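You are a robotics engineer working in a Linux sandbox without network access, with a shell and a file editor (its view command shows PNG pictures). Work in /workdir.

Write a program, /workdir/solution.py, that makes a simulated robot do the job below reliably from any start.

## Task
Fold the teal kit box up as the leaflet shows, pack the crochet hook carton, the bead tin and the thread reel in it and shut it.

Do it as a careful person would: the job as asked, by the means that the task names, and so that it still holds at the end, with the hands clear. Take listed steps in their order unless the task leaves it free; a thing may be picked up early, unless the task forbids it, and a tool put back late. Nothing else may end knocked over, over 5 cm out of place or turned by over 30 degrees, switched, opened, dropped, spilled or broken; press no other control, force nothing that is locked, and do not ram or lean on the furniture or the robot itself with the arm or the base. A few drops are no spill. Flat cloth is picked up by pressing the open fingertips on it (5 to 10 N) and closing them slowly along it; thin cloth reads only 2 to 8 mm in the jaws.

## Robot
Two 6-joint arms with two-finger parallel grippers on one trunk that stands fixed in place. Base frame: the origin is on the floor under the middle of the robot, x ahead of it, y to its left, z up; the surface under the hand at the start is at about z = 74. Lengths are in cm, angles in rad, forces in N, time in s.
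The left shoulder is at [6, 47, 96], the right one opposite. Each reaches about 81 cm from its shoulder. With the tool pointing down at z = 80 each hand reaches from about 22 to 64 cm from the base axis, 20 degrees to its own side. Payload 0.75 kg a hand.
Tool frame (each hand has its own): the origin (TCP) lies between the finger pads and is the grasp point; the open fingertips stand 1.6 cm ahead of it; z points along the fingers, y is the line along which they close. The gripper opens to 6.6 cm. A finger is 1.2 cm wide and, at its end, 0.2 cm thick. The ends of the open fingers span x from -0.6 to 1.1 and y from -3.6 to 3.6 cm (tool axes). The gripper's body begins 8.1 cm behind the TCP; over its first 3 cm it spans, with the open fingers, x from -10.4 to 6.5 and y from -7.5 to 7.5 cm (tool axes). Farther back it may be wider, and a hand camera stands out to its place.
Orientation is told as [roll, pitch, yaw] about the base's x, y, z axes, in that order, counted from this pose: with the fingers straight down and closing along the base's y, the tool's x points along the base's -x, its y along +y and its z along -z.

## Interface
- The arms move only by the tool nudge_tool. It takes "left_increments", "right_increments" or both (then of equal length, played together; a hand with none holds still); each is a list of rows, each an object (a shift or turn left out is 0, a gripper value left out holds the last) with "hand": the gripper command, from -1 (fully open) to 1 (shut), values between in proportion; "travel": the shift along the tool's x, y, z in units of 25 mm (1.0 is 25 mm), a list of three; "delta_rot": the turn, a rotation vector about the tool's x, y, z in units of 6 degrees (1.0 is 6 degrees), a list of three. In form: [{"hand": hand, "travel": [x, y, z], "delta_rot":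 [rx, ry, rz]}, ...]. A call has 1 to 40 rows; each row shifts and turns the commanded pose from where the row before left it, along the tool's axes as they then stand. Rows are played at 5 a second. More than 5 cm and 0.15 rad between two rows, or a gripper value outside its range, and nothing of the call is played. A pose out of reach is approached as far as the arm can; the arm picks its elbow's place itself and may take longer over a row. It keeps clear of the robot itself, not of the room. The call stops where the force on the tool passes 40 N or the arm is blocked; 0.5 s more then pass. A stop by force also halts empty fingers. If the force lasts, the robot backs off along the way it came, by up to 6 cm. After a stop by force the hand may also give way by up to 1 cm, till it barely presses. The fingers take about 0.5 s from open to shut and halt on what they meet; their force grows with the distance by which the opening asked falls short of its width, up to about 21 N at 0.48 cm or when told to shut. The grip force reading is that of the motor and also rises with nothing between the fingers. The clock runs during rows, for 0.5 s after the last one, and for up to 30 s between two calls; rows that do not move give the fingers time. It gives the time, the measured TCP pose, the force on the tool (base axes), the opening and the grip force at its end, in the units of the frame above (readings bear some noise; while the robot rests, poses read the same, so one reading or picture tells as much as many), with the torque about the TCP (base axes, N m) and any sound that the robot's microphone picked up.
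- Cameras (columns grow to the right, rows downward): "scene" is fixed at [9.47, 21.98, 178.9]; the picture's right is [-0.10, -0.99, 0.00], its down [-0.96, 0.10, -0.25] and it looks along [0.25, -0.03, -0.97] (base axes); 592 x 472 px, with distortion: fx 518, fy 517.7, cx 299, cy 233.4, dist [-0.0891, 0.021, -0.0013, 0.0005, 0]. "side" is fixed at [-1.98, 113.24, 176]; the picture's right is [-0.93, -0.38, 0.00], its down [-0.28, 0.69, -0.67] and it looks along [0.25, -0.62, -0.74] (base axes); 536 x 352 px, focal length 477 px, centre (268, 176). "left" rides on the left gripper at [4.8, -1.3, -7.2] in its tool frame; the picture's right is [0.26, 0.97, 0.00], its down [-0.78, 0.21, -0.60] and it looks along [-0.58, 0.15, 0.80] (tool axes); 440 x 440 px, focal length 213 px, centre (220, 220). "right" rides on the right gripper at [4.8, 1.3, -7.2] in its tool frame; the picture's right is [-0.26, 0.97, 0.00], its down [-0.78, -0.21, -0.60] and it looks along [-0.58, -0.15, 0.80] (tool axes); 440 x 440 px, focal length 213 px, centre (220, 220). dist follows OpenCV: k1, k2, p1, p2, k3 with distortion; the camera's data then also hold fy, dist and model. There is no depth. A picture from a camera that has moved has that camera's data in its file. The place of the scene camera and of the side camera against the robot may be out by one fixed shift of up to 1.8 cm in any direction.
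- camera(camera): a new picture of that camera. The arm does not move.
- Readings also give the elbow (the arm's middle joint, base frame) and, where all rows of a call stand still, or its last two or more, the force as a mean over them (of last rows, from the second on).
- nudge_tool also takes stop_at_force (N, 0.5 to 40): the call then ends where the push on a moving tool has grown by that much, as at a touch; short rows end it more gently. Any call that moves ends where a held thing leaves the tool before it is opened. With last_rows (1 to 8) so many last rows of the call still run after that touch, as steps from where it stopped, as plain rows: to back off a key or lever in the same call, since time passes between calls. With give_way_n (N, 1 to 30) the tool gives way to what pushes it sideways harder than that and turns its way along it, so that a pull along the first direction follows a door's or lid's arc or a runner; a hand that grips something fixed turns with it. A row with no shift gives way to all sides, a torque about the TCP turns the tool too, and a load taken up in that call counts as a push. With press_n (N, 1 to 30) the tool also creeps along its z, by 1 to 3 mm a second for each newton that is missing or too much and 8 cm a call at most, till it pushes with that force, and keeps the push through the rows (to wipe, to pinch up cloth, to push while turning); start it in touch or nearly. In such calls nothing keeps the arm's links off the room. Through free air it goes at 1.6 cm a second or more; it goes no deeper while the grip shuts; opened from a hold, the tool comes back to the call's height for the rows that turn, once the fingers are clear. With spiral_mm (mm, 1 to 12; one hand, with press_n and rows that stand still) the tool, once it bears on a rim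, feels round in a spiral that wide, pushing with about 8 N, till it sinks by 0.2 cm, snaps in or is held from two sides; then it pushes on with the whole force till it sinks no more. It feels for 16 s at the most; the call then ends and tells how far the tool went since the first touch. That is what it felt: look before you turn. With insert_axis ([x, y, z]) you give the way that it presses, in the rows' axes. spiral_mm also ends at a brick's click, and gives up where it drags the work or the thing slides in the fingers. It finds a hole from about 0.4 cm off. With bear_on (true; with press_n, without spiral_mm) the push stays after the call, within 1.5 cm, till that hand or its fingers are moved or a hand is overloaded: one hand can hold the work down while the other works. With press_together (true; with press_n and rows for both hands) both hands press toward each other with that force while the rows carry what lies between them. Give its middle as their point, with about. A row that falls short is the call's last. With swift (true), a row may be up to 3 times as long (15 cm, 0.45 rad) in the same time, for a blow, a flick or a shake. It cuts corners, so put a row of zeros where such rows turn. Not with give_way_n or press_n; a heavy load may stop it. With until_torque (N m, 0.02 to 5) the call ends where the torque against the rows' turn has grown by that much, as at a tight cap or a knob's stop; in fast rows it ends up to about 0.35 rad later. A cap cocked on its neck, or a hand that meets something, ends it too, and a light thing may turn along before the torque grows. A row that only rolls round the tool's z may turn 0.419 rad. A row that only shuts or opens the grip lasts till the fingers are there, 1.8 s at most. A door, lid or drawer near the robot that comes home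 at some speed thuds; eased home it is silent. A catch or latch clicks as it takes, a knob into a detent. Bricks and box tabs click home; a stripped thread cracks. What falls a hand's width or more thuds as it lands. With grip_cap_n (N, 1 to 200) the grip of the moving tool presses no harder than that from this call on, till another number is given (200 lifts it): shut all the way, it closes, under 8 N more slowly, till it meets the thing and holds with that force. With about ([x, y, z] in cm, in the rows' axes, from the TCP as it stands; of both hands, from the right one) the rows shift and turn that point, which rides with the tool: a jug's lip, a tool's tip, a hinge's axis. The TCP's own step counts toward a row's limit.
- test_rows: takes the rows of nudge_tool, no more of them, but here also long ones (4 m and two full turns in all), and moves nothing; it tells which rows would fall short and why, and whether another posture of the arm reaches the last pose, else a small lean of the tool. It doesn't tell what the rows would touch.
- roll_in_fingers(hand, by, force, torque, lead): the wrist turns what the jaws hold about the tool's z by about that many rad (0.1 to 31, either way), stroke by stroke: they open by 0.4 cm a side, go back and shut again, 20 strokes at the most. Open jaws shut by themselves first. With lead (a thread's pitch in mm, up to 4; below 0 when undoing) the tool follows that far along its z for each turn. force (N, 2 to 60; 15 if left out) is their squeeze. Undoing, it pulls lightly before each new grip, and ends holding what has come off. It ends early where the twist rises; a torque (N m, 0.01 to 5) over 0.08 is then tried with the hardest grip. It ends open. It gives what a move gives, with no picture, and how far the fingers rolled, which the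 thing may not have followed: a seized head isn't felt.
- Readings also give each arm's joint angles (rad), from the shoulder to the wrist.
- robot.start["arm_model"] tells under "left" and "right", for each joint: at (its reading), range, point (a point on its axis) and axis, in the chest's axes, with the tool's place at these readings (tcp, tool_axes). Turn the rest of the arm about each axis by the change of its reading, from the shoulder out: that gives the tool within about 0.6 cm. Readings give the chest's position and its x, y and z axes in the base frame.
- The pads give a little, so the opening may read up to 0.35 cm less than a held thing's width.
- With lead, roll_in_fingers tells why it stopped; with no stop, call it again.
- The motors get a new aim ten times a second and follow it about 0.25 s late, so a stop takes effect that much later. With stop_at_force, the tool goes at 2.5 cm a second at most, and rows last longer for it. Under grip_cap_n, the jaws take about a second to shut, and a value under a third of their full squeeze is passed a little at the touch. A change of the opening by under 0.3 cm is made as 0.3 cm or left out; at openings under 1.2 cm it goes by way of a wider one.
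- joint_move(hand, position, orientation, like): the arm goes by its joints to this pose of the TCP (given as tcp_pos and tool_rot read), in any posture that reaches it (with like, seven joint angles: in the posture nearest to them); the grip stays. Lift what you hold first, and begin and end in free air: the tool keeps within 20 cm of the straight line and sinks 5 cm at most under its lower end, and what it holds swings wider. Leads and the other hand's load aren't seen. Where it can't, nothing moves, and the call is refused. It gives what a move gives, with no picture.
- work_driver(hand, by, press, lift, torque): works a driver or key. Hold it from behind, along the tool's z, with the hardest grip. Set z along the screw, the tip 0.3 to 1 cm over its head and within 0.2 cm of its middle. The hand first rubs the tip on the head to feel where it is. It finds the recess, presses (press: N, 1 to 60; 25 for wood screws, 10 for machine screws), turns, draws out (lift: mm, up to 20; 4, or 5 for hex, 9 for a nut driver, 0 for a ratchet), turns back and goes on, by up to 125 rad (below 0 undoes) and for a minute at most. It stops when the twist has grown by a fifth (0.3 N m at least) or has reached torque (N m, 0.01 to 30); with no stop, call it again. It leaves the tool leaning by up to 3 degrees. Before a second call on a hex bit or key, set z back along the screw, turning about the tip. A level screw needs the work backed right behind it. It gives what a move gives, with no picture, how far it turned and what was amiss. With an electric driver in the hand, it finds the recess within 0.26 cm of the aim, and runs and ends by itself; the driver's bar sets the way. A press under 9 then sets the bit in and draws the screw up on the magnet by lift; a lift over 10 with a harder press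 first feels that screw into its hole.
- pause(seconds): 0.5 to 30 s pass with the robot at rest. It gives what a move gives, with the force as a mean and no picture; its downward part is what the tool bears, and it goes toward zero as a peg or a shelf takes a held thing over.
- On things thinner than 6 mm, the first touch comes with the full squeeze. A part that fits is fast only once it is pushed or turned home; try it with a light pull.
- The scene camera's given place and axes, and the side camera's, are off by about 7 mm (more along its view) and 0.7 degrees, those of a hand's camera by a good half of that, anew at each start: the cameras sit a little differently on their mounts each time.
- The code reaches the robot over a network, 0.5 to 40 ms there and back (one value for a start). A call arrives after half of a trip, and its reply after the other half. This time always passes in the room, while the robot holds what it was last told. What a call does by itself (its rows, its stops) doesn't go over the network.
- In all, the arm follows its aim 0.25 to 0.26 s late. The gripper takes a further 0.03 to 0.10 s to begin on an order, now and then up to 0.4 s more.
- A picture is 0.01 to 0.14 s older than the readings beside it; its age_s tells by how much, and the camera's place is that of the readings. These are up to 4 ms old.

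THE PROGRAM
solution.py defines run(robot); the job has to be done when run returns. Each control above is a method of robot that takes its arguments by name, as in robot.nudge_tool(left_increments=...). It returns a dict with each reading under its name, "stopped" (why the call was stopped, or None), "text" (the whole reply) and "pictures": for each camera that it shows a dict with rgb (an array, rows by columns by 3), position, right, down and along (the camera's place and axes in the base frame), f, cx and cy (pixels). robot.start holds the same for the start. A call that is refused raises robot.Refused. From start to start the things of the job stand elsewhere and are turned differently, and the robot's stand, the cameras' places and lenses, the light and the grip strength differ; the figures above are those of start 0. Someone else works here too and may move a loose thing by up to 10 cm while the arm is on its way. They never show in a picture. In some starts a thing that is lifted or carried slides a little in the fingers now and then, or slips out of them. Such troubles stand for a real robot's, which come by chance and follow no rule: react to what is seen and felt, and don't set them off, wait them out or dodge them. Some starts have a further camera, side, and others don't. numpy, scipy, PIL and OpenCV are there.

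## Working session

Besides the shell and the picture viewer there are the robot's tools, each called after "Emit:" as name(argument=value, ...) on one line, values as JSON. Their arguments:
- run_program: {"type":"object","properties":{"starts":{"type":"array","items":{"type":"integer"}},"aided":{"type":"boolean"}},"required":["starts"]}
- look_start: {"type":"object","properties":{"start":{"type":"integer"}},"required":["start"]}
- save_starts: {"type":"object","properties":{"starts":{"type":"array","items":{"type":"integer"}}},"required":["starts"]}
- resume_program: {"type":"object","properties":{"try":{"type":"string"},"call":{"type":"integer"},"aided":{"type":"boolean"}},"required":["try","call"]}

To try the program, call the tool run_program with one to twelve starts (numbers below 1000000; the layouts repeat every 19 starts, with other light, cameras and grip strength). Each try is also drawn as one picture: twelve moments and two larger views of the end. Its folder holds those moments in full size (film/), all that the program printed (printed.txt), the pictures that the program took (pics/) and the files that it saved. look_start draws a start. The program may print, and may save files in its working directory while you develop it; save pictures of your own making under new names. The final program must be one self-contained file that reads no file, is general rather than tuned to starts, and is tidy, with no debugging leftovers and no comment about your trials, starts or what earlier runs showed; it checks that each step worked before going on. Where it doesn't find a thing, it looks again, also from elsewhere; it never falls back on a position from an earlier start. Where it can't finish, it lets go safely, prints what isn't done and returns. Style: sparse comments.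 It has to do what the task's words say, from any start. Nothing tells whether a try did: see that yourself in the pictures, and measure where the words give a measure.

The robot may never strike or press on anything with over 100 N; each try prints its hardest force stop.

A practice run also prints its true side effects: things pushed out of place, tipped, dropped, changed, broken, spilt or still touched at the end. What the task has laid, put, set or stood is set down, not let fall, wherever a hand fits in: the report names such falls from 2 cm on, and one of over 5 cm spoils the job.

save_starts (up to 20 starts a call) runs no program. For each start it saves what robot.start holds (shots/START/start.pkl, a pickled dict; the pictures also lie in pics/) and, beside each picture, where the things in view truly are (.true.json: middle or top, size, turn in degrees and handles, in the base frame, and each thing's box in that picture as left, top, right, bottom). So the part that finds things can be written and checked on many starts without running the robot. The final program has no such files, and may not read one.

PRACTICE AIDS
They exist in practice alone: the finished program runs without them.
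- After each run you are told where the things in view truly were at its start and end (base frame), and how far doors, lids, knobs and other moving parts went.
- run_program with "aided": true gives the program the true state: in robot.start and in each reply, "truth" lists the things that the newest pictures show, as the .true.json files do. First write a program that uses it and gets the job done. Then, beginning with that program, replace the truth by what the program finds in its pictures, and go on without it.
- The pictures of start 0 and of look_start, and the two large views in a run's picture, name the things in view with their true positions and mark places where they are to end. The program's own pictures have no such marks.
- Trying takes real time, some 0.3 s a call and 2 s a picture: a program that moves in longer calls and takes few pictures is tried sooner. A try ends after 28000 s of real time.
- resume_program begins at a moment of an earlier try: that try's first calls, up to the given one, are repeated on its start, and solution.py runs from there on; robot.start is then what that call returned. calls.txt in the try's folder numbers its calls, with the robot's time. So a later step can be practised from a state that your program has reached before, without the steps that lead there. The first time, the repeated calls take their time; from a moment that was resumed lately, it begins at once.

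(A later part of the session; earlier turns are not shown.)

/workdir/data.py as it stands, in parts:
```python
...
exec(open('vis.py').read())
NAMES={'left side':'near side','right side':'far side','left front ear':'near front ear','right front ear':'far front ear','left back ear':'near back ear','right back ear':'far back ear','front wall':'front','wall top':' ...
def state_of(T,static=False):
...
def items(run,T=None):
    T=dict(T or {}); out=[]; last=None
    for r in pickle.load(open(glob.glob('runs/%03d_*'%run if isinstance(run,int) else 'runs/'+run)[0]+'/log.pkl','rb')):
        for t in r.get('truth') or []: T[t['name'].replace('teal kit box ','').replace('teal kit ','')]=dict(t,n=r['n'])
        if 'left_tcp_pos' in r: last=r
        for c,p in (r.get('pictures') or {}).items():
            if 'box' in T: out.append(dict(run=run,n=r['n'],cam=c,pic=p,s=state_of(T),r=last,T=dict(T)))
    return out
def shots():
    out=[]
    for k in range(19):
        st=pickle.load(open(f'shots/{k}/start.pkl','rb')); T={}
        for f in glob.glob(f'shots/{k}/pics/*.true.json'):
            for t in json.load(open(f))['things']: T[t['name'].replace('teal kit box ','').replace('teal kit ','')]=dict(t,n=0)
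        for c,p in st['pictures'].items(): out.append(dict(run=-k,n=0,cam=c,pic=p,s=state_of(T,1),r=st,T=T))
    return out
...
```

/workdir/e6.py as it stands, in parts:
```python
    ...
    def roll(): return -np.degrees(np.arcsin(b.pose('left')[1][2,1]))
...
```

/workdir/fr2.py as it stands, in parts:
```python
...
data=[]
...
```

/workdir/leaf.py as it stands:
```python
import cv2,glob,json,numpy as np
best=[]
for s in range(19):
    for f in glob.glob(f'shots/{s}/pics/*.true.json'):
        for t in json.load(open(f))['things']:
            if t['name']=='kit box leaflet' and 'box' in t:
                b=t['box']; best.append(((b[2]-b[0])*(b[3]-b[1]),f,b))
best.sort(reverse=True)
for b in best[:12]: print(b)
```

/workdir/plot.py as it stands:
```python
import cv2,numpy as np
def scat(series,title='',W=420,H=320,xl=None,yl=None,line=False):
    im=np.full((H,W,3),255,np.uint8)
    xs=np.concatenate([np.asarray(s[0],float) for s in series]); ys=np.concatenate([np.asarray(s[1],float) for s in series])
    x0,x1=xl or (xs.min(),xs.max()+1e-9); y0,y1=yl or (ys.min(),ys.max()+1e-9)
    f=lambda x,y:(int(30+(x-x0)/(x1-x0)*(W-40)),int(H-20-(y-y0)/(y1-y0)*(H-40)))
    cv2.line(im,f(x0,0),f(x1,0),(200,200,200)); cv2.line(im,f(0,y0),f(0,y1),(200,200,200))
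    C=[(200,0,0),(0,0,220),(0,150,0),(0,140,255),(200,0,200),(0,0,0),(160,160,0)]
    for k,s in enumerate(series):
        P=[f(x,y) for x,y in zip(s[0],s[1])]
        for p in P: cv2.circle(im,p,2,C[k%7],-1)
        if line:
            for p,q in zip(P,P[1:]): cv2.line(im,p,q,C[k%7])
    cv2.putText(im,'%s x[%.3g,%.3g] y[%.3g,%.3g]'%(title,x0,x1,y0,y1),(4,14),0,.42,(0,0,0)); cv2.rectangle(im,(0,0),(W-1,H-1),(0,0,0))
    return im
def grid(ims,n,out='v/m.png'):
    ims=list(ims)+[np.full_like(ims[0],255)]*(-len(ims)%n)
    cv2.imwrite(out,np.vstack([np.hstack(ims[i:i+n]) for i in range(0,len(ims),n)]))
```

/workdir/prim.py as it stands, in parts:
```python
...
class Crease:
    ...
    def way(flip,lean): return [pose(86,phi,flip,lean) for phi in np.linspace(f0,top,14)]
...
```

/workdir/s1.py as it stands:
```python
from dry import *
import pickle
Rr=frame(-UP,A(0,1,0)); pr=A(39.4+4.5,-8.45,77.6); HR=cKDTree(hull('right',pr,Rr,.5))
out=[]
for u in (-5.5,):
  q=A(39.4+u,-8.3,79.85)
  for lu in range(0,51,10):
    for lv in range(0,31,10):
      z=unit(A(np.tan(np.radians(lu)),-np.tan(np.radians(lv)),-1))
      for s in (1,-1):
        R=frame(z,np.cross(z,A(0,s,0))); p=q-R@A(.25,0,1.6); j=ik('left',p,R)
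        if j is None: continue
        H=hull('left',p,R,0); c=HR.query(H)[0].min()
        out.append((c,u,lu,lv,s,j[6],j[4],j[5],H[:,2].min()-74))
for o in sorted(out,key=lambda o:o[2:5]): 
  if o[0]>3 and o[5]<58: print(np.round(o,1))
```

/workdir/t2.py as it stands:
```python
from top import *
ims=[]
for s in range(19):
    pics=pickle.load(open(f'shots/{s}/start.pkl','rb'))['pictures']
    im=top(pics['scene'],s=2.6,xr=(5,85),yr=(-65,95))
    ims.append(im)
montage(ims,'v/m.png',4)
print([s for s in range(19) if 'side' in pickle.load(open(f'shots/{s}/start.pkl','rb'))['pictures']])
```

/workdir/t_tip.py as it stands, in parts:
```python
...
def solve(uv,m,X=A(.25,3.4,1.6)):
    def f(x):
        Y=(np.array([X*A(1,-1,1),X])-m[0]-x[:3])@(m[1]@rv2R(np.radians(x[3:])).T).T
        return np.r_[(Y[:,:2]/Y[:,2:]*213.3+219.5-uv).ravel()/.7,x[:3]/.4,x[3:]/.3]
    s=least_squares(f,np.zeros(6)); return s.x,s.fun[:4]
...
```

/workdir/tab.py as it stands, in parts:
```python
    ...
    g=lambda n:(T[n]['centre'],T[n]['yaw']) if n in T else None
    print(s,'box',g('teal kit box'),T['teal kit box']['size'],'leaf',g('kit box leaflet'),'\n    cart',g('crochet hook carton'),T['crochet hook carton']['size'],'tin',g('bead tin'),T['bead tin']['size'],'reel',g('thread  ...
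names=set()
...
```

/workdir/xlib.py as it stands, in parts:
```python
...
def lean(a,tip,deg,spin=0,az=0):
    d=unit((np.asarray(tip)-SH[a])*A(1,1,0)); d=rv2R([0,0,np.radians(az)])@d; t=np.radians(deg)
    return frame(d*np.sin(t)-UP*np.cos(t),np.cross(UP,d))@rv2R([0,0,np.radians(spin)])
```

```bash
cd /workdir; mkdir -p src old; mv e[0-9]*.py prim_old*.py fr.py fr2.py fitk.py t2.py tab.py s1.py plot.py leaf.py old/ 2>/dev/null
cat > src/a_geom.py <<'EOF'
"""Folds the teal kit box, packs the carton, the tin and the reel in it and shuts it.

Lengths are in cm, forces in N, joint angles in rad and all other angles in degrees.
Box axes: u runs from the near side to the far side, v from the front wall to the lid, h up from the table.
"""
import re
from collections import namedtuple

import cv2
import numpy as np
from scipy.spatial.transform import Rotation

TABLE = 74.0
UP = np.array([0.0, 0.0, 1.0])
FLAT = np.array([1.0, 1.0, 0.0])


class Setback(Exception):
    """A step did not go as planned and may be tried again."""


class Failure(Exception):
    """The job cannot be finished."""


def vec(*values):
    return np.array(values, float)


def unit(v):
    return np.asarray(v, float) / np.linalg.norm(v)


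def cos(deg):
    return np.cos(np.radians(deg))


def sin(deg):
    return np.sin(np.radians(deg))


def polar(deg):
    return vec(cos(deg), sin(deg))


def wrap(rad):
    return (rad + np.pi) % (2 * np.pi) - np.pi


def cross(a, b):
    return vec(a[1] * b[2] - a[2] * b[1], a[2] * b[0] - a[0] * b[2], a[0] * b[1] - a[1] * b[0])


def turned(rotvec):
    return cv2.Rodrigues(np.asarray(rotvec, float))[0]


def turn_of(R):
    return Rotation.from_matrix(R).as_rotvec()


def about(axis, deg):
    return turned(np.radians(deg) * np.asarray(axis, float))


def frame(z, y):
    z = unit(z)
    y = unit(y - z * (y @ z))
    return np.column_stack([cross(y, z), y, z])


# ---------------------------------------------------------------- arm kinematics

SHOULDER = {'left': vec(6, 47, 96), 'right': vec(6, -47, 96)}
UPPER_ARM, FOREARM, TOOL, ELBOW_CRANK = 30.594, 30.0, 20.0, np.arctan2(6, 30)
STIFFNESS = vec(90, 265, 227, 12, 37, 10)
OPEN = 6.6


def forearm_axes(waist, slope):
    out = vec(np.cos(waist), np.sin(waist), 0)
    side = vec(-out[1], out[0], 0)
    along = out * np.cos(slope) + UP * np.sin(slope)
    return out, side, along, cross(side, along)


def forward(hand, q):
    lift = np.pi / 2 - q[1] - ELBOW_CRANK
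    out, side, along, down = forearm_axes(q[0], lift - q[2])
    wrist = SHOULDER[hand] + UPPER_ARM * (out * np.cos(lift) + UP * np.sin(lift)) + FOREARM * along
    z = along * np.cos(q[4]) + np.sin(q[4]) * (down * np.cos(q[3]) + side * np.sin(q[3]))
    hinge = unit(cross(along, z))
    return wrist + TOOL * z, frame(z, hinge * np.cos(q[5]) + cross(z, hinge) * np.sin(q[5]))


def inverse(hand, p, R):
    """Joint angles for a TCP pose, or None beyond the arm's length."""
    z, y = R[:, 2], R[:, 1]
    w = p - TOOL * z - SHOULDER[hand]
    d = np.linalg.norm(w)
    if not 5 < d < UPPER_ARM + FOREARM - .05:
        return None
    waist = np.arctan2(w[1], w[0])
    lift = np.arcsin(w[2] / d) + np.arccos((UPPER_ARM ** 2 + d * d - FOREARM ** 2) / (2 * UPPER_ARM * d))
    elbow = np.arccos((d * d - UPPER_ARM ** 2 - FOREARM ** 2) / (2 * UPPER_ARM * FOREARM))
    _, side, along, down = forearm_axes(waist, lift - elbow)
    hinge = unit(cross(along, z))
    return vec(waist, np.pi / 2 - lift - ELBOW_CRANK, elbow, np.arctan2(z @ side, z @ down),
               np.arccos(np.clip(z @ along, -1, 1)), np.arctan2(cross(hinge, y) @ z, hinge @ y))


def margin(hand, way):
    """How far the poses keep from the arm's limits, roughly in cm; below 0 they come close to one."""
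    worst = 9.0
    for p, R, *_ in way:
        q = inverse(hand, p, R)
        if q is None:
            return -9.0
        reach = np.linalg.norm(p - TOOL * R[:, 2] - SHOULDER[hand])
        worst = min(worst, 57.3 - reach, 10 * (q[4] - .3), 10 * (2.05 - q[4]), 10 * (2.85 - abs(q[5])),
                    20 * (1.14 - q[1]))
    return worst


def friction_band(q):
    """Least and most by which weight and friction leave each joint off its command."""
    lift = np.pi / 2 - q[1] - ELBOW_CRANK
    slope = lift - q[2]
    hand = np.cos(slope) * np.cos(q[4]) + np.sin(slope) * np.sin(q[4]) * np.cos(q[3])
    shoulder = np.cos(lift) + .6 * np.cos(slope) + .15 * hand
    elbow = np.cos(slope) + .25 * hand
    return (vec(-.002, -.0267 + .0136 * shoulder, -.0173 + .0105 * elbow, -.004, -.0055, -.004),
            vec(.004, -.0007 + .0257 * shoulder, .0032 + .0063 * elbow, .004, .0047, .004))


def wind_up(hand, q, force):
    """By how much to command each joint too far so that the tool pushes with this force."""
    if not force.any():
        return np.zeros(6)
    p = forward(hand, q)[0]
    return vec(*[(forward(hand, q + d)[0] - p) @ force * 100 for d in np.eye(6) * 1e-4]) / STIFFNESS


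# A waypoint: TCP pose, jaw opening (None keeps it) and the force to push with.
Way = namedtuple('Way', 'p R gap force', defaults=(None, np.zeros(3)))


def tip_at(point, R, gap=None, force=0, y=0.0, x=.25):
    """The waypoint that brings the point (x, y) of the fingertips' plane to a place."""
    return Way(point - R @ vec(x, y, 1.6), R, gap, force + np.zeros(3))


def shifted(way, by):
    return way._replace(p=way.p + by)


def leaning(hand, point, lean, spin=0, bearing=0):
    """A tool orientation whose fingers point away from the shoulder by the angle lean."""
    out = about(UP, bearing) @ unit((point - SHOULDER[hand]) * FLAT)
    return frame(out * sin(lean) - UP * cos(lean), cross(UP, out)) @ about(UP, spin)


EOF
cat > src/b_model.py <<'EOF'
# ---------------------------------------------------------------- the blank and how it looks

CARD = .15
Panel = namedtuple('Panel', 'parent hinge outward outline')


def blank():
    def panel(parent, hinge, outward, outline):
        return Panel(parent, vec(*hinge, 0), vec(*outward, 0), np.array(outline, float))

    def strip(parent, start, half):
        return panel(parent, (0, start), (0, np.sign(start)), half + [(-u, v) for u, v in half[::-1]])

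    panels = {'base': strip(None, 0, [(8.6, -8.45), (8.6, 8.45)]),
              'front': strip('base', -8.45, [(8.6, -13.86), (8.6, -8.45)]),
              'top': strip('front', -13.86, [(8.6, -14.35), (8.6, -13.86)]),
              'inner': strip('top', -14.35, [(8.2, -19.6), (8.2, -14.35)]),
              'back': strip('base', 8.45, [(8.6, 8.45), (8.6, 13.85)]),
              'lid': strip('back', 13.85, [(8.25, 13.85), (8.25, 30.1)]),
              'flap': strip('lid', 30.1, [(7.8, 30.1), (7.8, 33), (6.6, 34.75)])}
    side = [(8.6, -8.22), (14, -8.22), (14, 8.22), (8.6, 8.22)]
    ear = [(8.75, 8.22), (14, 8.22), (14, 12.9), (12.8, 14.1), (8.75, 14.1)]
    wing = [(8.25, 14.3), (9.55, 14.75), (10.95, 15.85), (12.05, 17.55), (12.95, 19.75), (12.95, 28.15), (8.25, 29.7)]
    for s, name in ((-1, 'near'), (1, 'far')):
        panels[name + ' side'] = panel('base', (8.6 * s, 0), (s, 0), np.array(side) * (s, 1))
        panels[name + ' wing'] = panel('lid', (8.25 * s, 0), (s, 0), np.array(wing) * (s, 1))
        for t, end in ((-1, ' front ear'), (1, ' back ear')):
            panels[name + end] = panel(name + ' side', (0, 8.22 * t), (0, t), np.array(ear) * (s, t))
    return panels


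PANELS = blank()
FOLDS = [name for name in PANELS if name != 'base']


def cut_edges(name):
    """The free edges of a panel in short pieces: start, end and outward normal."""
    outline = PANELS[name].outline
    neighbours = [np.float32(p.outline) for n, p in PANELS.items() if n == PANELS[name].parent or p.parent == name]
    pieces = []
    for p, q in zip(outline, np.roll(outline, -1, 0)):
        normal = unit([q[1] - p[1], p[0] - q[0]])
        normal *= np.sign(normal @ (p - outline.mean(0)))
        ends = np.linspace(p, q, int(np.linalg.norm(q - p) / 1.5) + 2)
        for a, b in zip(ends, ends[1:]):
            beyond = tuple(map(float, (a + b) / 2 + .03 * normal))
            if all(cv2.pointPolygonTest(other, beyond, False) <= 0 for other in neighbours):
                pieces.append([a, b, normal])
    return np.array(pieces).reshape(-1, 3, 2)


EDGES = {name: cut_edges(name) for name in PANELS}


def panel_frames(folds):
    """For each panel, the rotation and shift from the flat blank into the box's axes."""
    frames = {'base': (np.eye(3), vec(0, 0, .09))}
    for name in FOLDS:
        panel = PANELS[name]
        R, t = frames[panel.parent]
        S = about(cross(panel.outward, UP), folds.get(name, 0))
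        frames[name] = R @ S, t + R @ (panel.hinge - S @ panel.hinge)
    return frames


def in_front(polygon, near=1.5):
    if polygon[:, 2].min() >= near:
        return polygon
    kept = []
    for p, q in zip(polygon, np.roll(polygon, -1, 0)):
        if p[2] >= near:
            kept.append(p)
        if (p[2] >= near) != (q[2] >= near):
            kept.append(p + (q - p) * (near - p[2]) / (q[2] - p[2]))
    return np.array(kept)


def disc(size):
    return cv2.getStructuringElement(cv2.MORPH_ELLIPSE, (size, size))


def shrunk(image, k):
    return cv2.GaussianBlur(cv2.resize(image, None, fx=1 / k, fy=1 / k, interpolation=cv2.INTER_AREA), (0, 0), .9)


class Picture:
    """An undistorted picture, with where it is teal and where the robot does not hide the view."""

    def __init__(self, camera, data, joints=None):
        self.camera, self.joints = camera, joints
        self.K = np.array([[data['f'], 0, data['cx'] - .5], [0, data.get('fy', data['f']), data['cy'] - .5], [0, 0, 1]])
        self.rgb = data['rgb'] if data.get('dist') is None else cv2.undistort(data['rgb'], self.K, vec(*data['dist']))
        self.place = vec(*data['position'])
        self.axes = np.array([data['right'], data['down'], data['along']], float)
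        r, g, b = cv2.split(np.float32(self.rgb))
        self.teal = np.clip(((np.minimum(g, 1.15 * b) - r) / (g + r + 12) - .06) / .22, 0, 1)
        level = np.median(g[self.teal > .9]) if (self.teal > .9).sum() > 500 else 150
        dark = cv2.GaussianBlur(np.float32(self.rgb.max(2)), (0, 0), .8) < (.55 if joints is None else .42) * level
        dark &= cv2.GaussianBlur(self.teal, (0, 0), 1) < .6
        dark = cv2.dilate(cv2.morphologyEx(np.uint8(dark), cv2.MORPH_OPEN, disc(7)), disc(7))
        self.known = 1 - np.float32(dark)

    def pixels(self, points):
        """Projects points given in the camera's axes."""
        return points[..., :2] / points[..., 2:] * np.diag(self.K)[:2] + self.K[:2, 2]

    def render(self, R, t, folds, fine=2):
        """Where the card would show teal if (R, t) led from the box's axes to the camera's."""
        height, width = self.teal.shape
        image = np.zeros((height * fine, width * fine), np.uint8)

        def corners(points):
            return np.int32(np.round(((self.pixels(points) + .5) * fine - .5) * 16))

        faces, cuts = [], []
        for name, (S, s) in panel_frames(folds).items():
            S, s = R @ S, R @ s + t
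            half = S[:, 2] * CARD / 2
            face = PANELS[name].outline @ S[:, :2].T + s
            faces.append((face, S[:, 2]))
            shown = in_front(face - half * np.sign(half @ s))
            if len(shown):
                cv2.fillConvexPoly(image, corners(shown), 255, 8, 4)
            edges = EDGES[name] @ S[:, :2].T
            a, b = edges[:, 0] + s, edges[:, 1] + s
            facing = ((edges[:, 2] * a).sum(1) < 0) & (np.minimum(a[:, 2], b[:, 2]) > 1.5)
            cuts.append(np.stack([a + half, b + half, b - half, a - half], 1)[facing])
        cuts = np.concatenate(cuts)
        middles, seen = cuts.mean(1), np.ones(len(cuts), bool)
        for face, normal in faces:
            part = (face[0] @ normal) / (middles @ normal + 1e-9)
            sides = np.cross(face, np.roll(face, -1, 0)) @ middles.T
            seen &= ~((part > 0) & ((1 - part) * middles[:, 2] > .05) & ((sides > 0).all(0) | (sides < 0).all(0)))
        for cut in corners(cuts[seen]):
            cv2.fillConvexPoly(image, cut, 0, 8, 4)
        return np.float32(cv2.resize(image, (width, height), interpolation=cv2.INTER_AREA)) / 255

    def misfit(self, model):
        """The share of the model that is not teal, and the share of its fringe that is."""
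        inside = model * self.known
        core = np.uint8(model > .5)
        fringe = (cv2.dilate(core, disc(15)) - cv2.dilate(core, disc(5))) * self.known
        if inside.sum() < 1500:
            return 1.0, 1.0
        return (inside * (self.teal < .3)).sum() / inside.sum(), (fringe * (self.teal > .7)).sum() / (fringe.sum() + 1)


class Plan:
    """A top view of the table as a raster."""

    def __init__(self, low=(10, -55), high=(80, 80), per_cm=2):
        self.low, self.per_cm = vec(*low), per_cm
        self.xy = np.stack(np.meshgrid(*[np.arange(a, b, 1 / per_cm) for a, b in zip(low, high)], indexing='ij'), -1)

    def of(self, picture, image, place, axes, height=0.0):
        points = (np.dstack([self.xy, np.full(self.xy.shape[:2], TABLE + height)]) - place) @ axes.T
        uv = np.float32(np.where(points[..., 2:] > 1, picture.pixels(points), -9))
        return cv2.remap(image, uv[..., 0], uv[..., 1], cv2.INTER_LINEAR)


EOF
cat > src/c_track.py <<'EOF'
# ---------------------------------------------------------------- tracking the box and the arms' errors

def descend(residual, z, precision, steps, weight, rounds):
    """Gauss-Newton on weight * |residual(z)|^2 + z' precision z. Returns z, its cost and the data's information."""
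    r = residual(z)
    cost = weight * r @ r + z @ precision @ z
    for n in range(rounds):
        h = steps * (-1) ** n
        J = np.stack([residual(z + d) - r for d in np.diag(h)]) / h[:, None]
        information = weight * J @ J.T
        dz = -np.linalg.solve(information + precision, weight * J @ r + precision @ z)
        start = z
        for stride in (1, 2, 4):
            trial = start + stride * dz
            s = residual(trial)
            trial_cost = weight * s @ s + trial @ precision @ trial
            if trial_cost >= cost:
                break
            z, r, cost = trial, s, trial_cost
        if np.abs((z - start) / h).max() < .3:
            break
    return z, cost, information


class Tracker:
    """A Kalman filter over the box's pose, its folds, the joints' offsets and the cameras' mounts."""

    PLAY = vec(.1, .1, .1, .3, .25, .25, .06, .06, .06, .1, .1, .1)

    def __init__(self):
        spreads = {'x': [9], 'y': [9], 'yaw': [30], **{name: [.05] for name in FOLDS},
                   'scene': [1.2, 1.2, 1.5, .6, .6, .6],
                   **{hand: [1.2, 1.2, 1.2, 3.5, 2.5, 2.5, .4, .4, .5, .3, .3, .3] for hand in SHOULDER}}
        ends = np.cumsum([len(s) for s in spreads.values()])
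        self.index = {name: np.arange(end - len(s), end) for (name, s), end in zip(spreads.items(), ends)}
        self.P = np.diag(np.concatenate(list(spreads.values())) ** 2.0)
        self.state = np.zeros(len(self.P))
        self.mounts = {}

    def __getitem__(self, name):
        return float(self.state[self.index[name][0]])

    def spread(self, name):
        return float(np.sqrt(self.P[self.index[name][0], self.index[name][0]]))

    def expect(self, name, value, spread):
        i = self.index[name][0]
        self.state[i], self.P[i], self.P[:, i] = value, 0, 0
        self.P[i, i] = spread ** 2

    def loosen(self, name, spread):
        self.P[self.index[name], self.index[name]] += spread ** 2

    def jostle(self, shift=.5, turn=1.5):
        for name, spread in (('x', shift), ('y', shift), ('yaw', turn)):
            self.loosen(name, spread)

    def settle(self, camera):
        """Takes a camera's calibration as final."""
        self.P[self.index[camera]], self.P[:, self.index[camera]] = 0, 0

    def offsets(self, hand):
        return np.radians(self.state[self.index[hand][:6]])

    def folds(self):
        return {name: self[name] for name in FOLDS}

    def direction(self, u, v, h=0.0):
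        return about(UP, self['yaw']) @ vec(u, v, h)

    def point(self, u, v, h=0.0):
        return vec(self['x'], self['y'], TABLE) + self.direction(u, v, h)

    def eye(self, picture, state=None):
        """The camera's true place and axes."""
        error = (self.state if state is None else state)[self.index[picture.camera]]
        if picture.joints is None:
            return picture.place + error[:3], turned(np.radians(error[3:])) @ picture.axes
        p, R = forward(picture.camera, picture.joints + np.radians(error[:6]))
        place, axes = self.mounts[picture.camera]
        return p + R @ (place + error[6:9]), turned(np.radians(error[9:])) @ axes @ R.T

    def sight(self, picture, state):
        """Rotation and shift from the box's axes to the camera's."""
        place, axes = self.eye(picture, state)
        return axes @ about(UP, state[2]), axes @ (vec(state[0], state[1], TABLE) - place)

    def fit_fingertips(self, hand, pictures):
        """Corrects a hand camera's mount by where it sees the open fingertips."""
        gray = np.float32(np.percentile([p.rgb.max(2) for p in pictures], 70, axis=0))
        rows = self.index[hand][6:]

        def pixel(point, error):
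            place, axes = self.mounts[hand]
            return pictures[0].pixels(turned(np.radians(error[3:])) @ axes @ (point - place - error[:3]))

        for side in (-1, 1):
            tip, error = vec(.25, 3.46 * side, 1.6), self.state[rows]
            expected = pixel(tip, error)
            along = unit(expected - pixel(vec(.25, 3.9 * side, -.5), error))
            corner = np.int32(expected) - 45
            patch = cv2.resize(gray[corner[1]:corner[1] + 90, corner[0]:corner[0] + 90], None, fx=3, fy=3)
            dark, light = np.percentile(patch, [8, 60])
            _, labels, stats, _ = cv2.connectedComponentsWithStats(np.uint8(patch <= dark + .4 * (light - dark)))
            finger = (np.argwhere(labels == 1 + stats[1:, 4].argmax())[:, ::-1] + .5) / 3 - .5 + corner
            seen = np.mean([finger[(finger @ about(UP, a)[:2, :2] @ along).argmax()] for a in (-42, 42)], 0)
            H = np.zeros((2, len(self.state)))
            H[:, rows] = np.column_stack([pixel(tip, error + d) - expected for d in np.eye(6) * .01]) / .01
            inverse_spread = np.linalg.inv(H @ self.P @ H.T + np.eye(2))
            if (seen - expected) @ inverse_spread @ (seen - expected) < 16:
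                gain = self.P @ H.T @ inverse_spread
                self.state += gain @ (seen - expected)
                self.P -= gain @ H @ self.P

    def observe(self, picture, guesses=({},)):
        """Fits the box to a picture, starting from each guess at its folds. Returns whether it fitted."""
        loose = [name for name in FOLDS if self.spread(name) > .8]
        folds = self.folds()
        R0, t0 = self.sight(picture, self.state)
        pivot = vec(0, 0, np.clip(t0[2], 12, 200))

        def coordinates(state):
            R, t = self.sight(picture, state)
            S = R @ R0.T
            return np.r_[t - pivot - S @ (t0 - pivot), np.degrees(turn_of(S)),
                         [state[self.index[name][0]] - folds[name] for name in loose]]

        def model(z, fine):
            S = turned(np.radians(z[3:6]))
            angles = {**folds, **{name: folds[name] + d for name, d in zip(loose, z[6:])}}
            return picture.render(S @ R0, S @ (t0 - pivot) + pivot + z[:3], angles, fine)

        def improve(z, k, rounds):
            def residual(y):
                return shrunk((model(y, 2 if k < 4 else 1) - picture.teal) * picture.known, k).ravel()

            cm = .6 * pivot[2] / picture.K[0, 0]
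            steps = k * np.r_[cm, cm, 2 * cm, 5 * cm, 5 * cm, 3 * cm, [10 * cm] * len(loose)]
            return descend(residual, z, precision, steps, k ** 2.5 / 16, rounds)

        H = np.column_stack([coordinates(self.state + d) for d in np.eye(len(self.state)) * .01]) / .01
        play = H[:, self.index[picture.camera]] * (.1 if picture.joints is None else self.PLAY)
        prior = H @ self.P @ H.T + play @ play.T
        precision = np.linalg.inv(prior)
        blur = 4 * np.sqrt(prior[0, 0] + prior[1, 1]) * picture.K[0, 0] / pivot[2]
        levels = [k for k in (32, 16) if 3 * k < blur and picture.joints is not None] + [8, 4]
        trials = []
        for guess in guesses:
            z = np.r_[np.zeros(6), [guess.get(name, folds[name]) - folds[name] for name in loose]]
            for k in levels:
                z, cost, _ = improve(z, k, 5)
            trials.append((cost, z))
        z, _, information = improve(min(trials, key=lambda trial: trial[0])[1], 2, 5)
        missing, surplus = picture.misfit(model(z, 1))
        self.quality = missing, surplus, z @ precision @ z
        if missing > .2 or surplus > .15 or z @ precision @ z > 45:
            return False
        gain = self.P @ H.T
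        self.state += gain @ precision @ z
        self.P -= gain @ (precision - precision @ np.linalg.inv(precision + information) @ precision) @ gain.T
        self.P = (self.P + self.P.T) / 2
        return True

    def search(self, picture, turns):
        """Moves the estimate to where the box's outline, turned by one of the turns, matches a picture best."""
        plan = Plan()
        eye = self.eye(picture)
        found = plan.of(picture, (2 * picture.teal - 1) * picture.known, *eye)
        shape = plan.of(picture, picture.render(*self.sight(picture, self.state), self.folds()), *eye)
        centre = ((vec(self['x'], self['y']) - plan.low) * plan.per_cm)[::-1]
        best = None
        for turn in turns:
            warp = cv2.getRotationMatrix2D(tuple(centre), turn, 1)
            warp[:, 2] += 80 - centre
            score = cv2.filter2D(found, -1, cv2.warpAffine(shape, warp, (161, 161)), borderType=cv2.BORDER_CONSTANT)
            if best is None or score.max() > best[0]:
                best = score.max(), plan.xy[np.unravel_index(score.argmax(), score.shape)], turn
        _, (x, y), turn = best
        self.expect('x', x, 2)
        self.expect('y', y, 2)
        self.expect('yaw', self['yaw'] + turn, 4)


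EOF
cat > core.py <<'EOF'
import glob,pickle,json
for f in sorted(glob.glob('/workdir/src/[a-z]_*.py')): exec(compile(open(f).read(),f,'exec'))
R0=np.diag([-1.,1,-1])
def R_of(rpy): return Rotation.from_euler('xyz',rpy).as_matrix()@R0
import data
def pic_of(d):
    a=d['cam']; return Picture(a,d['pic'],inverse(a,vec(*d['r'][a+'_tcp_pos']),R_of(d['r'][a+'_tool_rot'])) if a in SHOULDER else None)
def new_tracker():
    T=Tracker()
    T.mounts={'left':(vec(4.8,-1.3,-7.2),np.array([[.2564,.9666,0],[-.7757,.206,-.5965],[-.5766,.1527,.8026]])),'right':(vec(4.8,1.3,-7.2),np.array([[-.2564,.9666,0],[-.7757,-.206,-.5965],[-.5766,-.1527,.8026]]))}
    for a,(p,R) in T.mounts.items(): u,_,v=np.linalg.svd(R); T.mounts[a]=p,u@v
    return T
def overlay(T,p,k=2):
    m=cv2.resize(p.render(*T.sight(p,T.state),T.folds()),None,fx=k,fy=k,interpolation=cv2.INTER_LINEAR)>.5; im=cv2.resize(p.rgb[...,::-1],None,fx=k,fy=k,interpolation=cv2.INTER_CUBIC)
    im[m^(cv2.erode(m.astype(np.uint8),np.ones((3,3)))>0)]=(0,0,255); return im
np.set_printoptions(linewidth=200,suppress=True)
EOF
cat > t_a.py <<'EOF'
from core import *
import time
for d in data.shots():
    if d['cam']!='scene': continue
    T=new_tracker(); p=pic_of(d); T.expect('x',40,9); T.expect('y',15,9); t=time.time(); T.search(p,range(-180,180,4)); s=[T[k]-d['s'][k] for k in ('x','y','yaw')]
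    ok=T.observe(p); print(-d['run'],np.round(s,1),ok,np.round([T[k]-d['s'][k] for k in ('x','y','yaw')],1),np.round(T.quality,2),'%.1fs'%(time.time()-t))
EOF
python3 t_a.py
```

```text
0 [-0.4  0.3 -1.5] False [-0.4  0.3 -1.5] [ 0.21  0.16 13.6 ] 0.4s
1 [0.2 0.6 1.2] False [0.2 0.6 1.2] [ 0.14  0.09 54.28] 0.4s
2 [-0.  -0.9 -3.2] True [ 0.1 -0.8 -1.4] [0.17 0.   0.32] 0.4s
3 [-0.4 -0.2  0.7] True [-0.5 -0.1 -0. ] [0.   0.   0.11] 0.3s
4 [ 0.5  1.2 -0.1] True [ 0.4  1.  -0.1] [0.   0.   0.41] 0.4s
5 [ 2.7 -0.6  1.1] True [ 2.7 -0.7  0.3] [0.01 0.   0.67] 0.4s
6 [ 1.7 -0.3 -1. ] False [ 1.7 -0.3 -1. ] [ 0.13  0.34 25.2 ] 0.4s
7 [-1.   1.4  0.4] True [-1.   1.3  0.1] [0.19 0.   0.25] 0.4s
8 [-1.6  1.7 -0.4] True [-1.7  1.6 -0.1] [0.01 0.   0.13] 0.4s
9 [ 0.4  0.2 -0.9] True [0.8 0.5 0.3] [0.04 0.   2.16] 0.4s
10 [-0.3 -1.6 -1.1] True [-0.5 -1.5 -0.3] [0.01 0.   0.11] 0.4s
11 [ 2.4 -1.3  0.9] True [ 2.  -1.   0.3] [0.01 0.   1.12] 0.4s
12 [ 1.3 -0.8  1.6] True [ 1.3 -0.8  0.8] [0.12 0.   0.35] 0.5s
13 [ 2.4 -0.3 -1.2] True [ 3.1 -0.  -0.4] [0.16 0.01 1.23] 0.5s
14 [-0.4 -2.6 -1.4] False [-0.4 -2.6 -1.4] [0.3  0.   0.55] 0.5s
15 [1.3 1.9 1.5] False [1.3 1.9 1.5] [ 0.29  0.2  10.58] 0.4s
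16 [1.9 2.  1.1] True [ 1.1  1.5 -0.5] [0.   0.   0.91] 0.4s
17 [ -14.9    7.8 -150. ] False [ -14.9    7.8 -150. ] [ 0.16  0.23 43.76] 0.5s
18 [ 0.2  0.6 -0.1] True [ 0.3  0.5 -0. ] [0.2  0.   0.07] 0.5s
```

```bash
cd /workdir; python3 - <<'EOF'
s=open('src/c_track.py').read()
s=s.replace("""                   'scene': [1.2, 1.2, 1.5, .6, .6, .6],
""","")
s=s.replace("""        error = (self.state if state is None else state)[self.index[picture.camera]]
        if picture.joints is None:
            return picture.place + error[:3], turned(np.radians(error[3:])) @ picture.axes
""","""        if picture.joints is None:
            return picture.place, picture.axes
        error = (self.state if state is None else state)[self.index[picture.camera]]
""")
s=s.replace("* (.1 if picture.joints is None else self.PLAY)","* self.PLAY").replace(" if 3 * k < blur and picture.joints is not None]"," if 3 * k < blur]")
s=s.replace("(2 * picture.teal - 1) * picture.known","(1.4 * picture.teal - .4) * picture.known")
open('src/c_track.py','w').write(s)
s=open('src/b_model.py').read()
s=s.replace("(.55 if joints is None else .42) * level",".42 * level")
open('src/b_model.py','w').write(s)
EOF
cat > t_b.py <<'EOF'
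from core import *
import time
for run in ('048_start4','048_start2','048_start15','048_start12'):
    I=data.items(run); s0=data.state_of(I[-1]['T'],1); T=new_tracker(); T.expect('x',40,9); T.expect('y',15,9)
    T.search(pic_of([d for d in I if d['cam']=='scene'][0]),range(-60,61,4)); print(run,np.round([T[k]-s0[k] for k in ('x','y','yaw')],1))
    for a in SHOULDER:
        Ps=[pic_of(d) for d in I if d['cam']==a]; T.fit_fingertips(a,Ps[:7]); out=''
        for i,p in enumerate(Ps):
            if i==7: keep=T.state.copy(),T.P.copy()
            tip=lambda:(lambda p,R:about(UP,-T['yaw'])@(p+1.6*R[:,2]-T.point(0,0)))(*forward(a,p.joints+T.offsets(a)))
            t=time.time(); ok=T.observe(p); out+=' %s%.0f'%('' if ok else 'X',T.quality[2])+('(%.2f %.2f)'%T.quality[:2] if max(T.quality[:2])>.03 else '')
        print(a,out,'%.1fs'%(time.time()-t))
        E=[]
        for p in Ps:
            full=tip(); cur=T.state; T.state=keep[0]; E.append(tip()-full); T.state=cur
        print('   7 pics vs all: tip rms',np.sqrt((np.array(E)**2).mean(0)).round(2),T.state[T.index[a]].round(1),keep[0][T.index[a]][:6].round(1))
    print(np.round([T[k]-s0[k] for k in ('x','y','yaw')],2))
EOF
python3 t_b.py
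```

```text
048_start4 [ 0.5  1.2 -0.1]
left  2 3 1 3 3 5 0 4 2 3 1 0 1 1 1 0 1 0.1s
   7 pics vs all: tip rms [0.05 0.09 0.06] [ 0.7 -0.1  0.2 -4.1  0.1  1.3 -0.4  0.1  0.  -0.1 -0.1  0. ] [ 0.8  0.2 -0.1 -4.   0.2  1.4]
right  2 4 8 3 1 1 5 2 1 0.1s
   7 pics vs all: tip rms [0.03 0.01 0.02] [ 1.8  1.  -0.4 -6.1 -0.6  1.3  0.2  0.2 -0.1  0.2  0.3 -0.3] [ 1.8  1.1 -0.5 -6.  -0.6  1.2]
[-0.13 -0.44 -0.08]
048_start2 [-0.  -0.4 -3.1]
left  2 1 2 2 1 1 0 3 0 1 1 1 0 1 1 0 1 0.1s
   7 pics vs all: tip rms [0.07 0.05 0.09] [-0.1  0.3 -0.5  0.6  4.  -1.8 -0.1  0.2 -0.2 -0.1 -0.   0.1] [-0.2  0.6 -0.8  0.6  3.9 -1.8]
right  1 1 1 0 0 0 2 1 0 0.1s
   7 pics vs all: tip rms [0.02 0.01 0.03] [-0.3 -0.2  0.4  1.1  2.1  1.5 -0.1  0.5  0.3  0.3  0.2  0.2] [-0.3 -0.2  0.5  1.1  2.1  1.5]
[-1.13 -0.11  0.13]
048_start15 [ 0.8  1.4 -2.4]
left  1 7 4 6 3 3 0 1 1 1 1 1 0 1 0 0 1 0.1s
   7 pics vs all: tip rms [0.1  0.04 0.04] [ 0.5  0.6 -0.8  0.9  0.8 -3.4  0.2 -0.3 -0.5 -0.1  0.   0.2] [ 0.4  0.8 -1.1  1.   0.8 -3.6]
right  1 3 3 3 1 0 0 0 0 0.1s
   7 pics vs all: tip rms [0.03 0.01 0.01] [-0.4 -0.1  0.1  0.8 -0.2  2.3  0.5  0.3 -0.7  0.1 -0.1 -0.1] [-0.3 -0.   0.   0.7 -0.2  2.3]
[0.12 0.05 0.06]
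048_start12 [ 0.8 -0.8  1.5]
left  1 4 1 2 0 0 1 1 0 1 0 1 1 0 0 1 0 0.1s
   7 pics vs all: tip rms [0.04 0.05 0.02] [ 0.3 -0.3  0.2 -3.6 -0.7  4.3  0.4  0.1 -0.7  0.1  0.1  0.1] [ 0.3 -0.5  0.4 -3.6 -0.8  4.1]
right  0 0 0 1 0 1 0 0 0 0.1s
   7 pics vs all: tip rms [0.01 0.01 0.01] [-0.3 -0.   0.  -0.1  1.1 -0.5  0.3 -0.5 -0.   0.   0.1  0. ] [-0.4 -0.   0.  -0.   1.1 -0.6]
[-0.   -0.47 -0.14]
```

```bash
cd /workdir; ls; ls src old; wc -l src/*.py xlib.py prim.py core.py data.py dry.py
```

```text
core.py
data.py
dry.py
mk.sh
montage.py
old
pics
pm.py
prim.py
rect.py
runs
shots
solution.py
src
start0
t_a.py
t_b.py
t_cal1.py
t_cal2.py
t_fit1.py
t_tip.py
t_top.py
top.py
tr.py
v
vis.py
xlib.py
old:
e1.py
e10.py
e11.py
e12.py
e13.py
e14.py
e15.py
e16.py
e17.py
e18.py
e19.py
e2.py
e20.py
e20b.py
e21.py
e22.py
e23.py
e24.py
e25.py
e26.py
e27.py
e28.py
e29.py
e3.py
e30.py
e31.py
e32.py
e4.py
e5.py
e6.py
e7.py
e8.py
e9.py
fitk.py
fr.py
fr2.py
leaf.py
plot.py
prim_old.py
prim_old2.py
prim_old3.py
s1.py
t2.py
tab.py

src:
a_geom.py
b_model.py
c_track.py
  162 src/a_geom.py
  160 src/b_model.py
  182 src/c_track.py
  138 xlib.py
  212 prim.py
   16 core.py
   35 data.py
   44 dry.py
  949 total
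```

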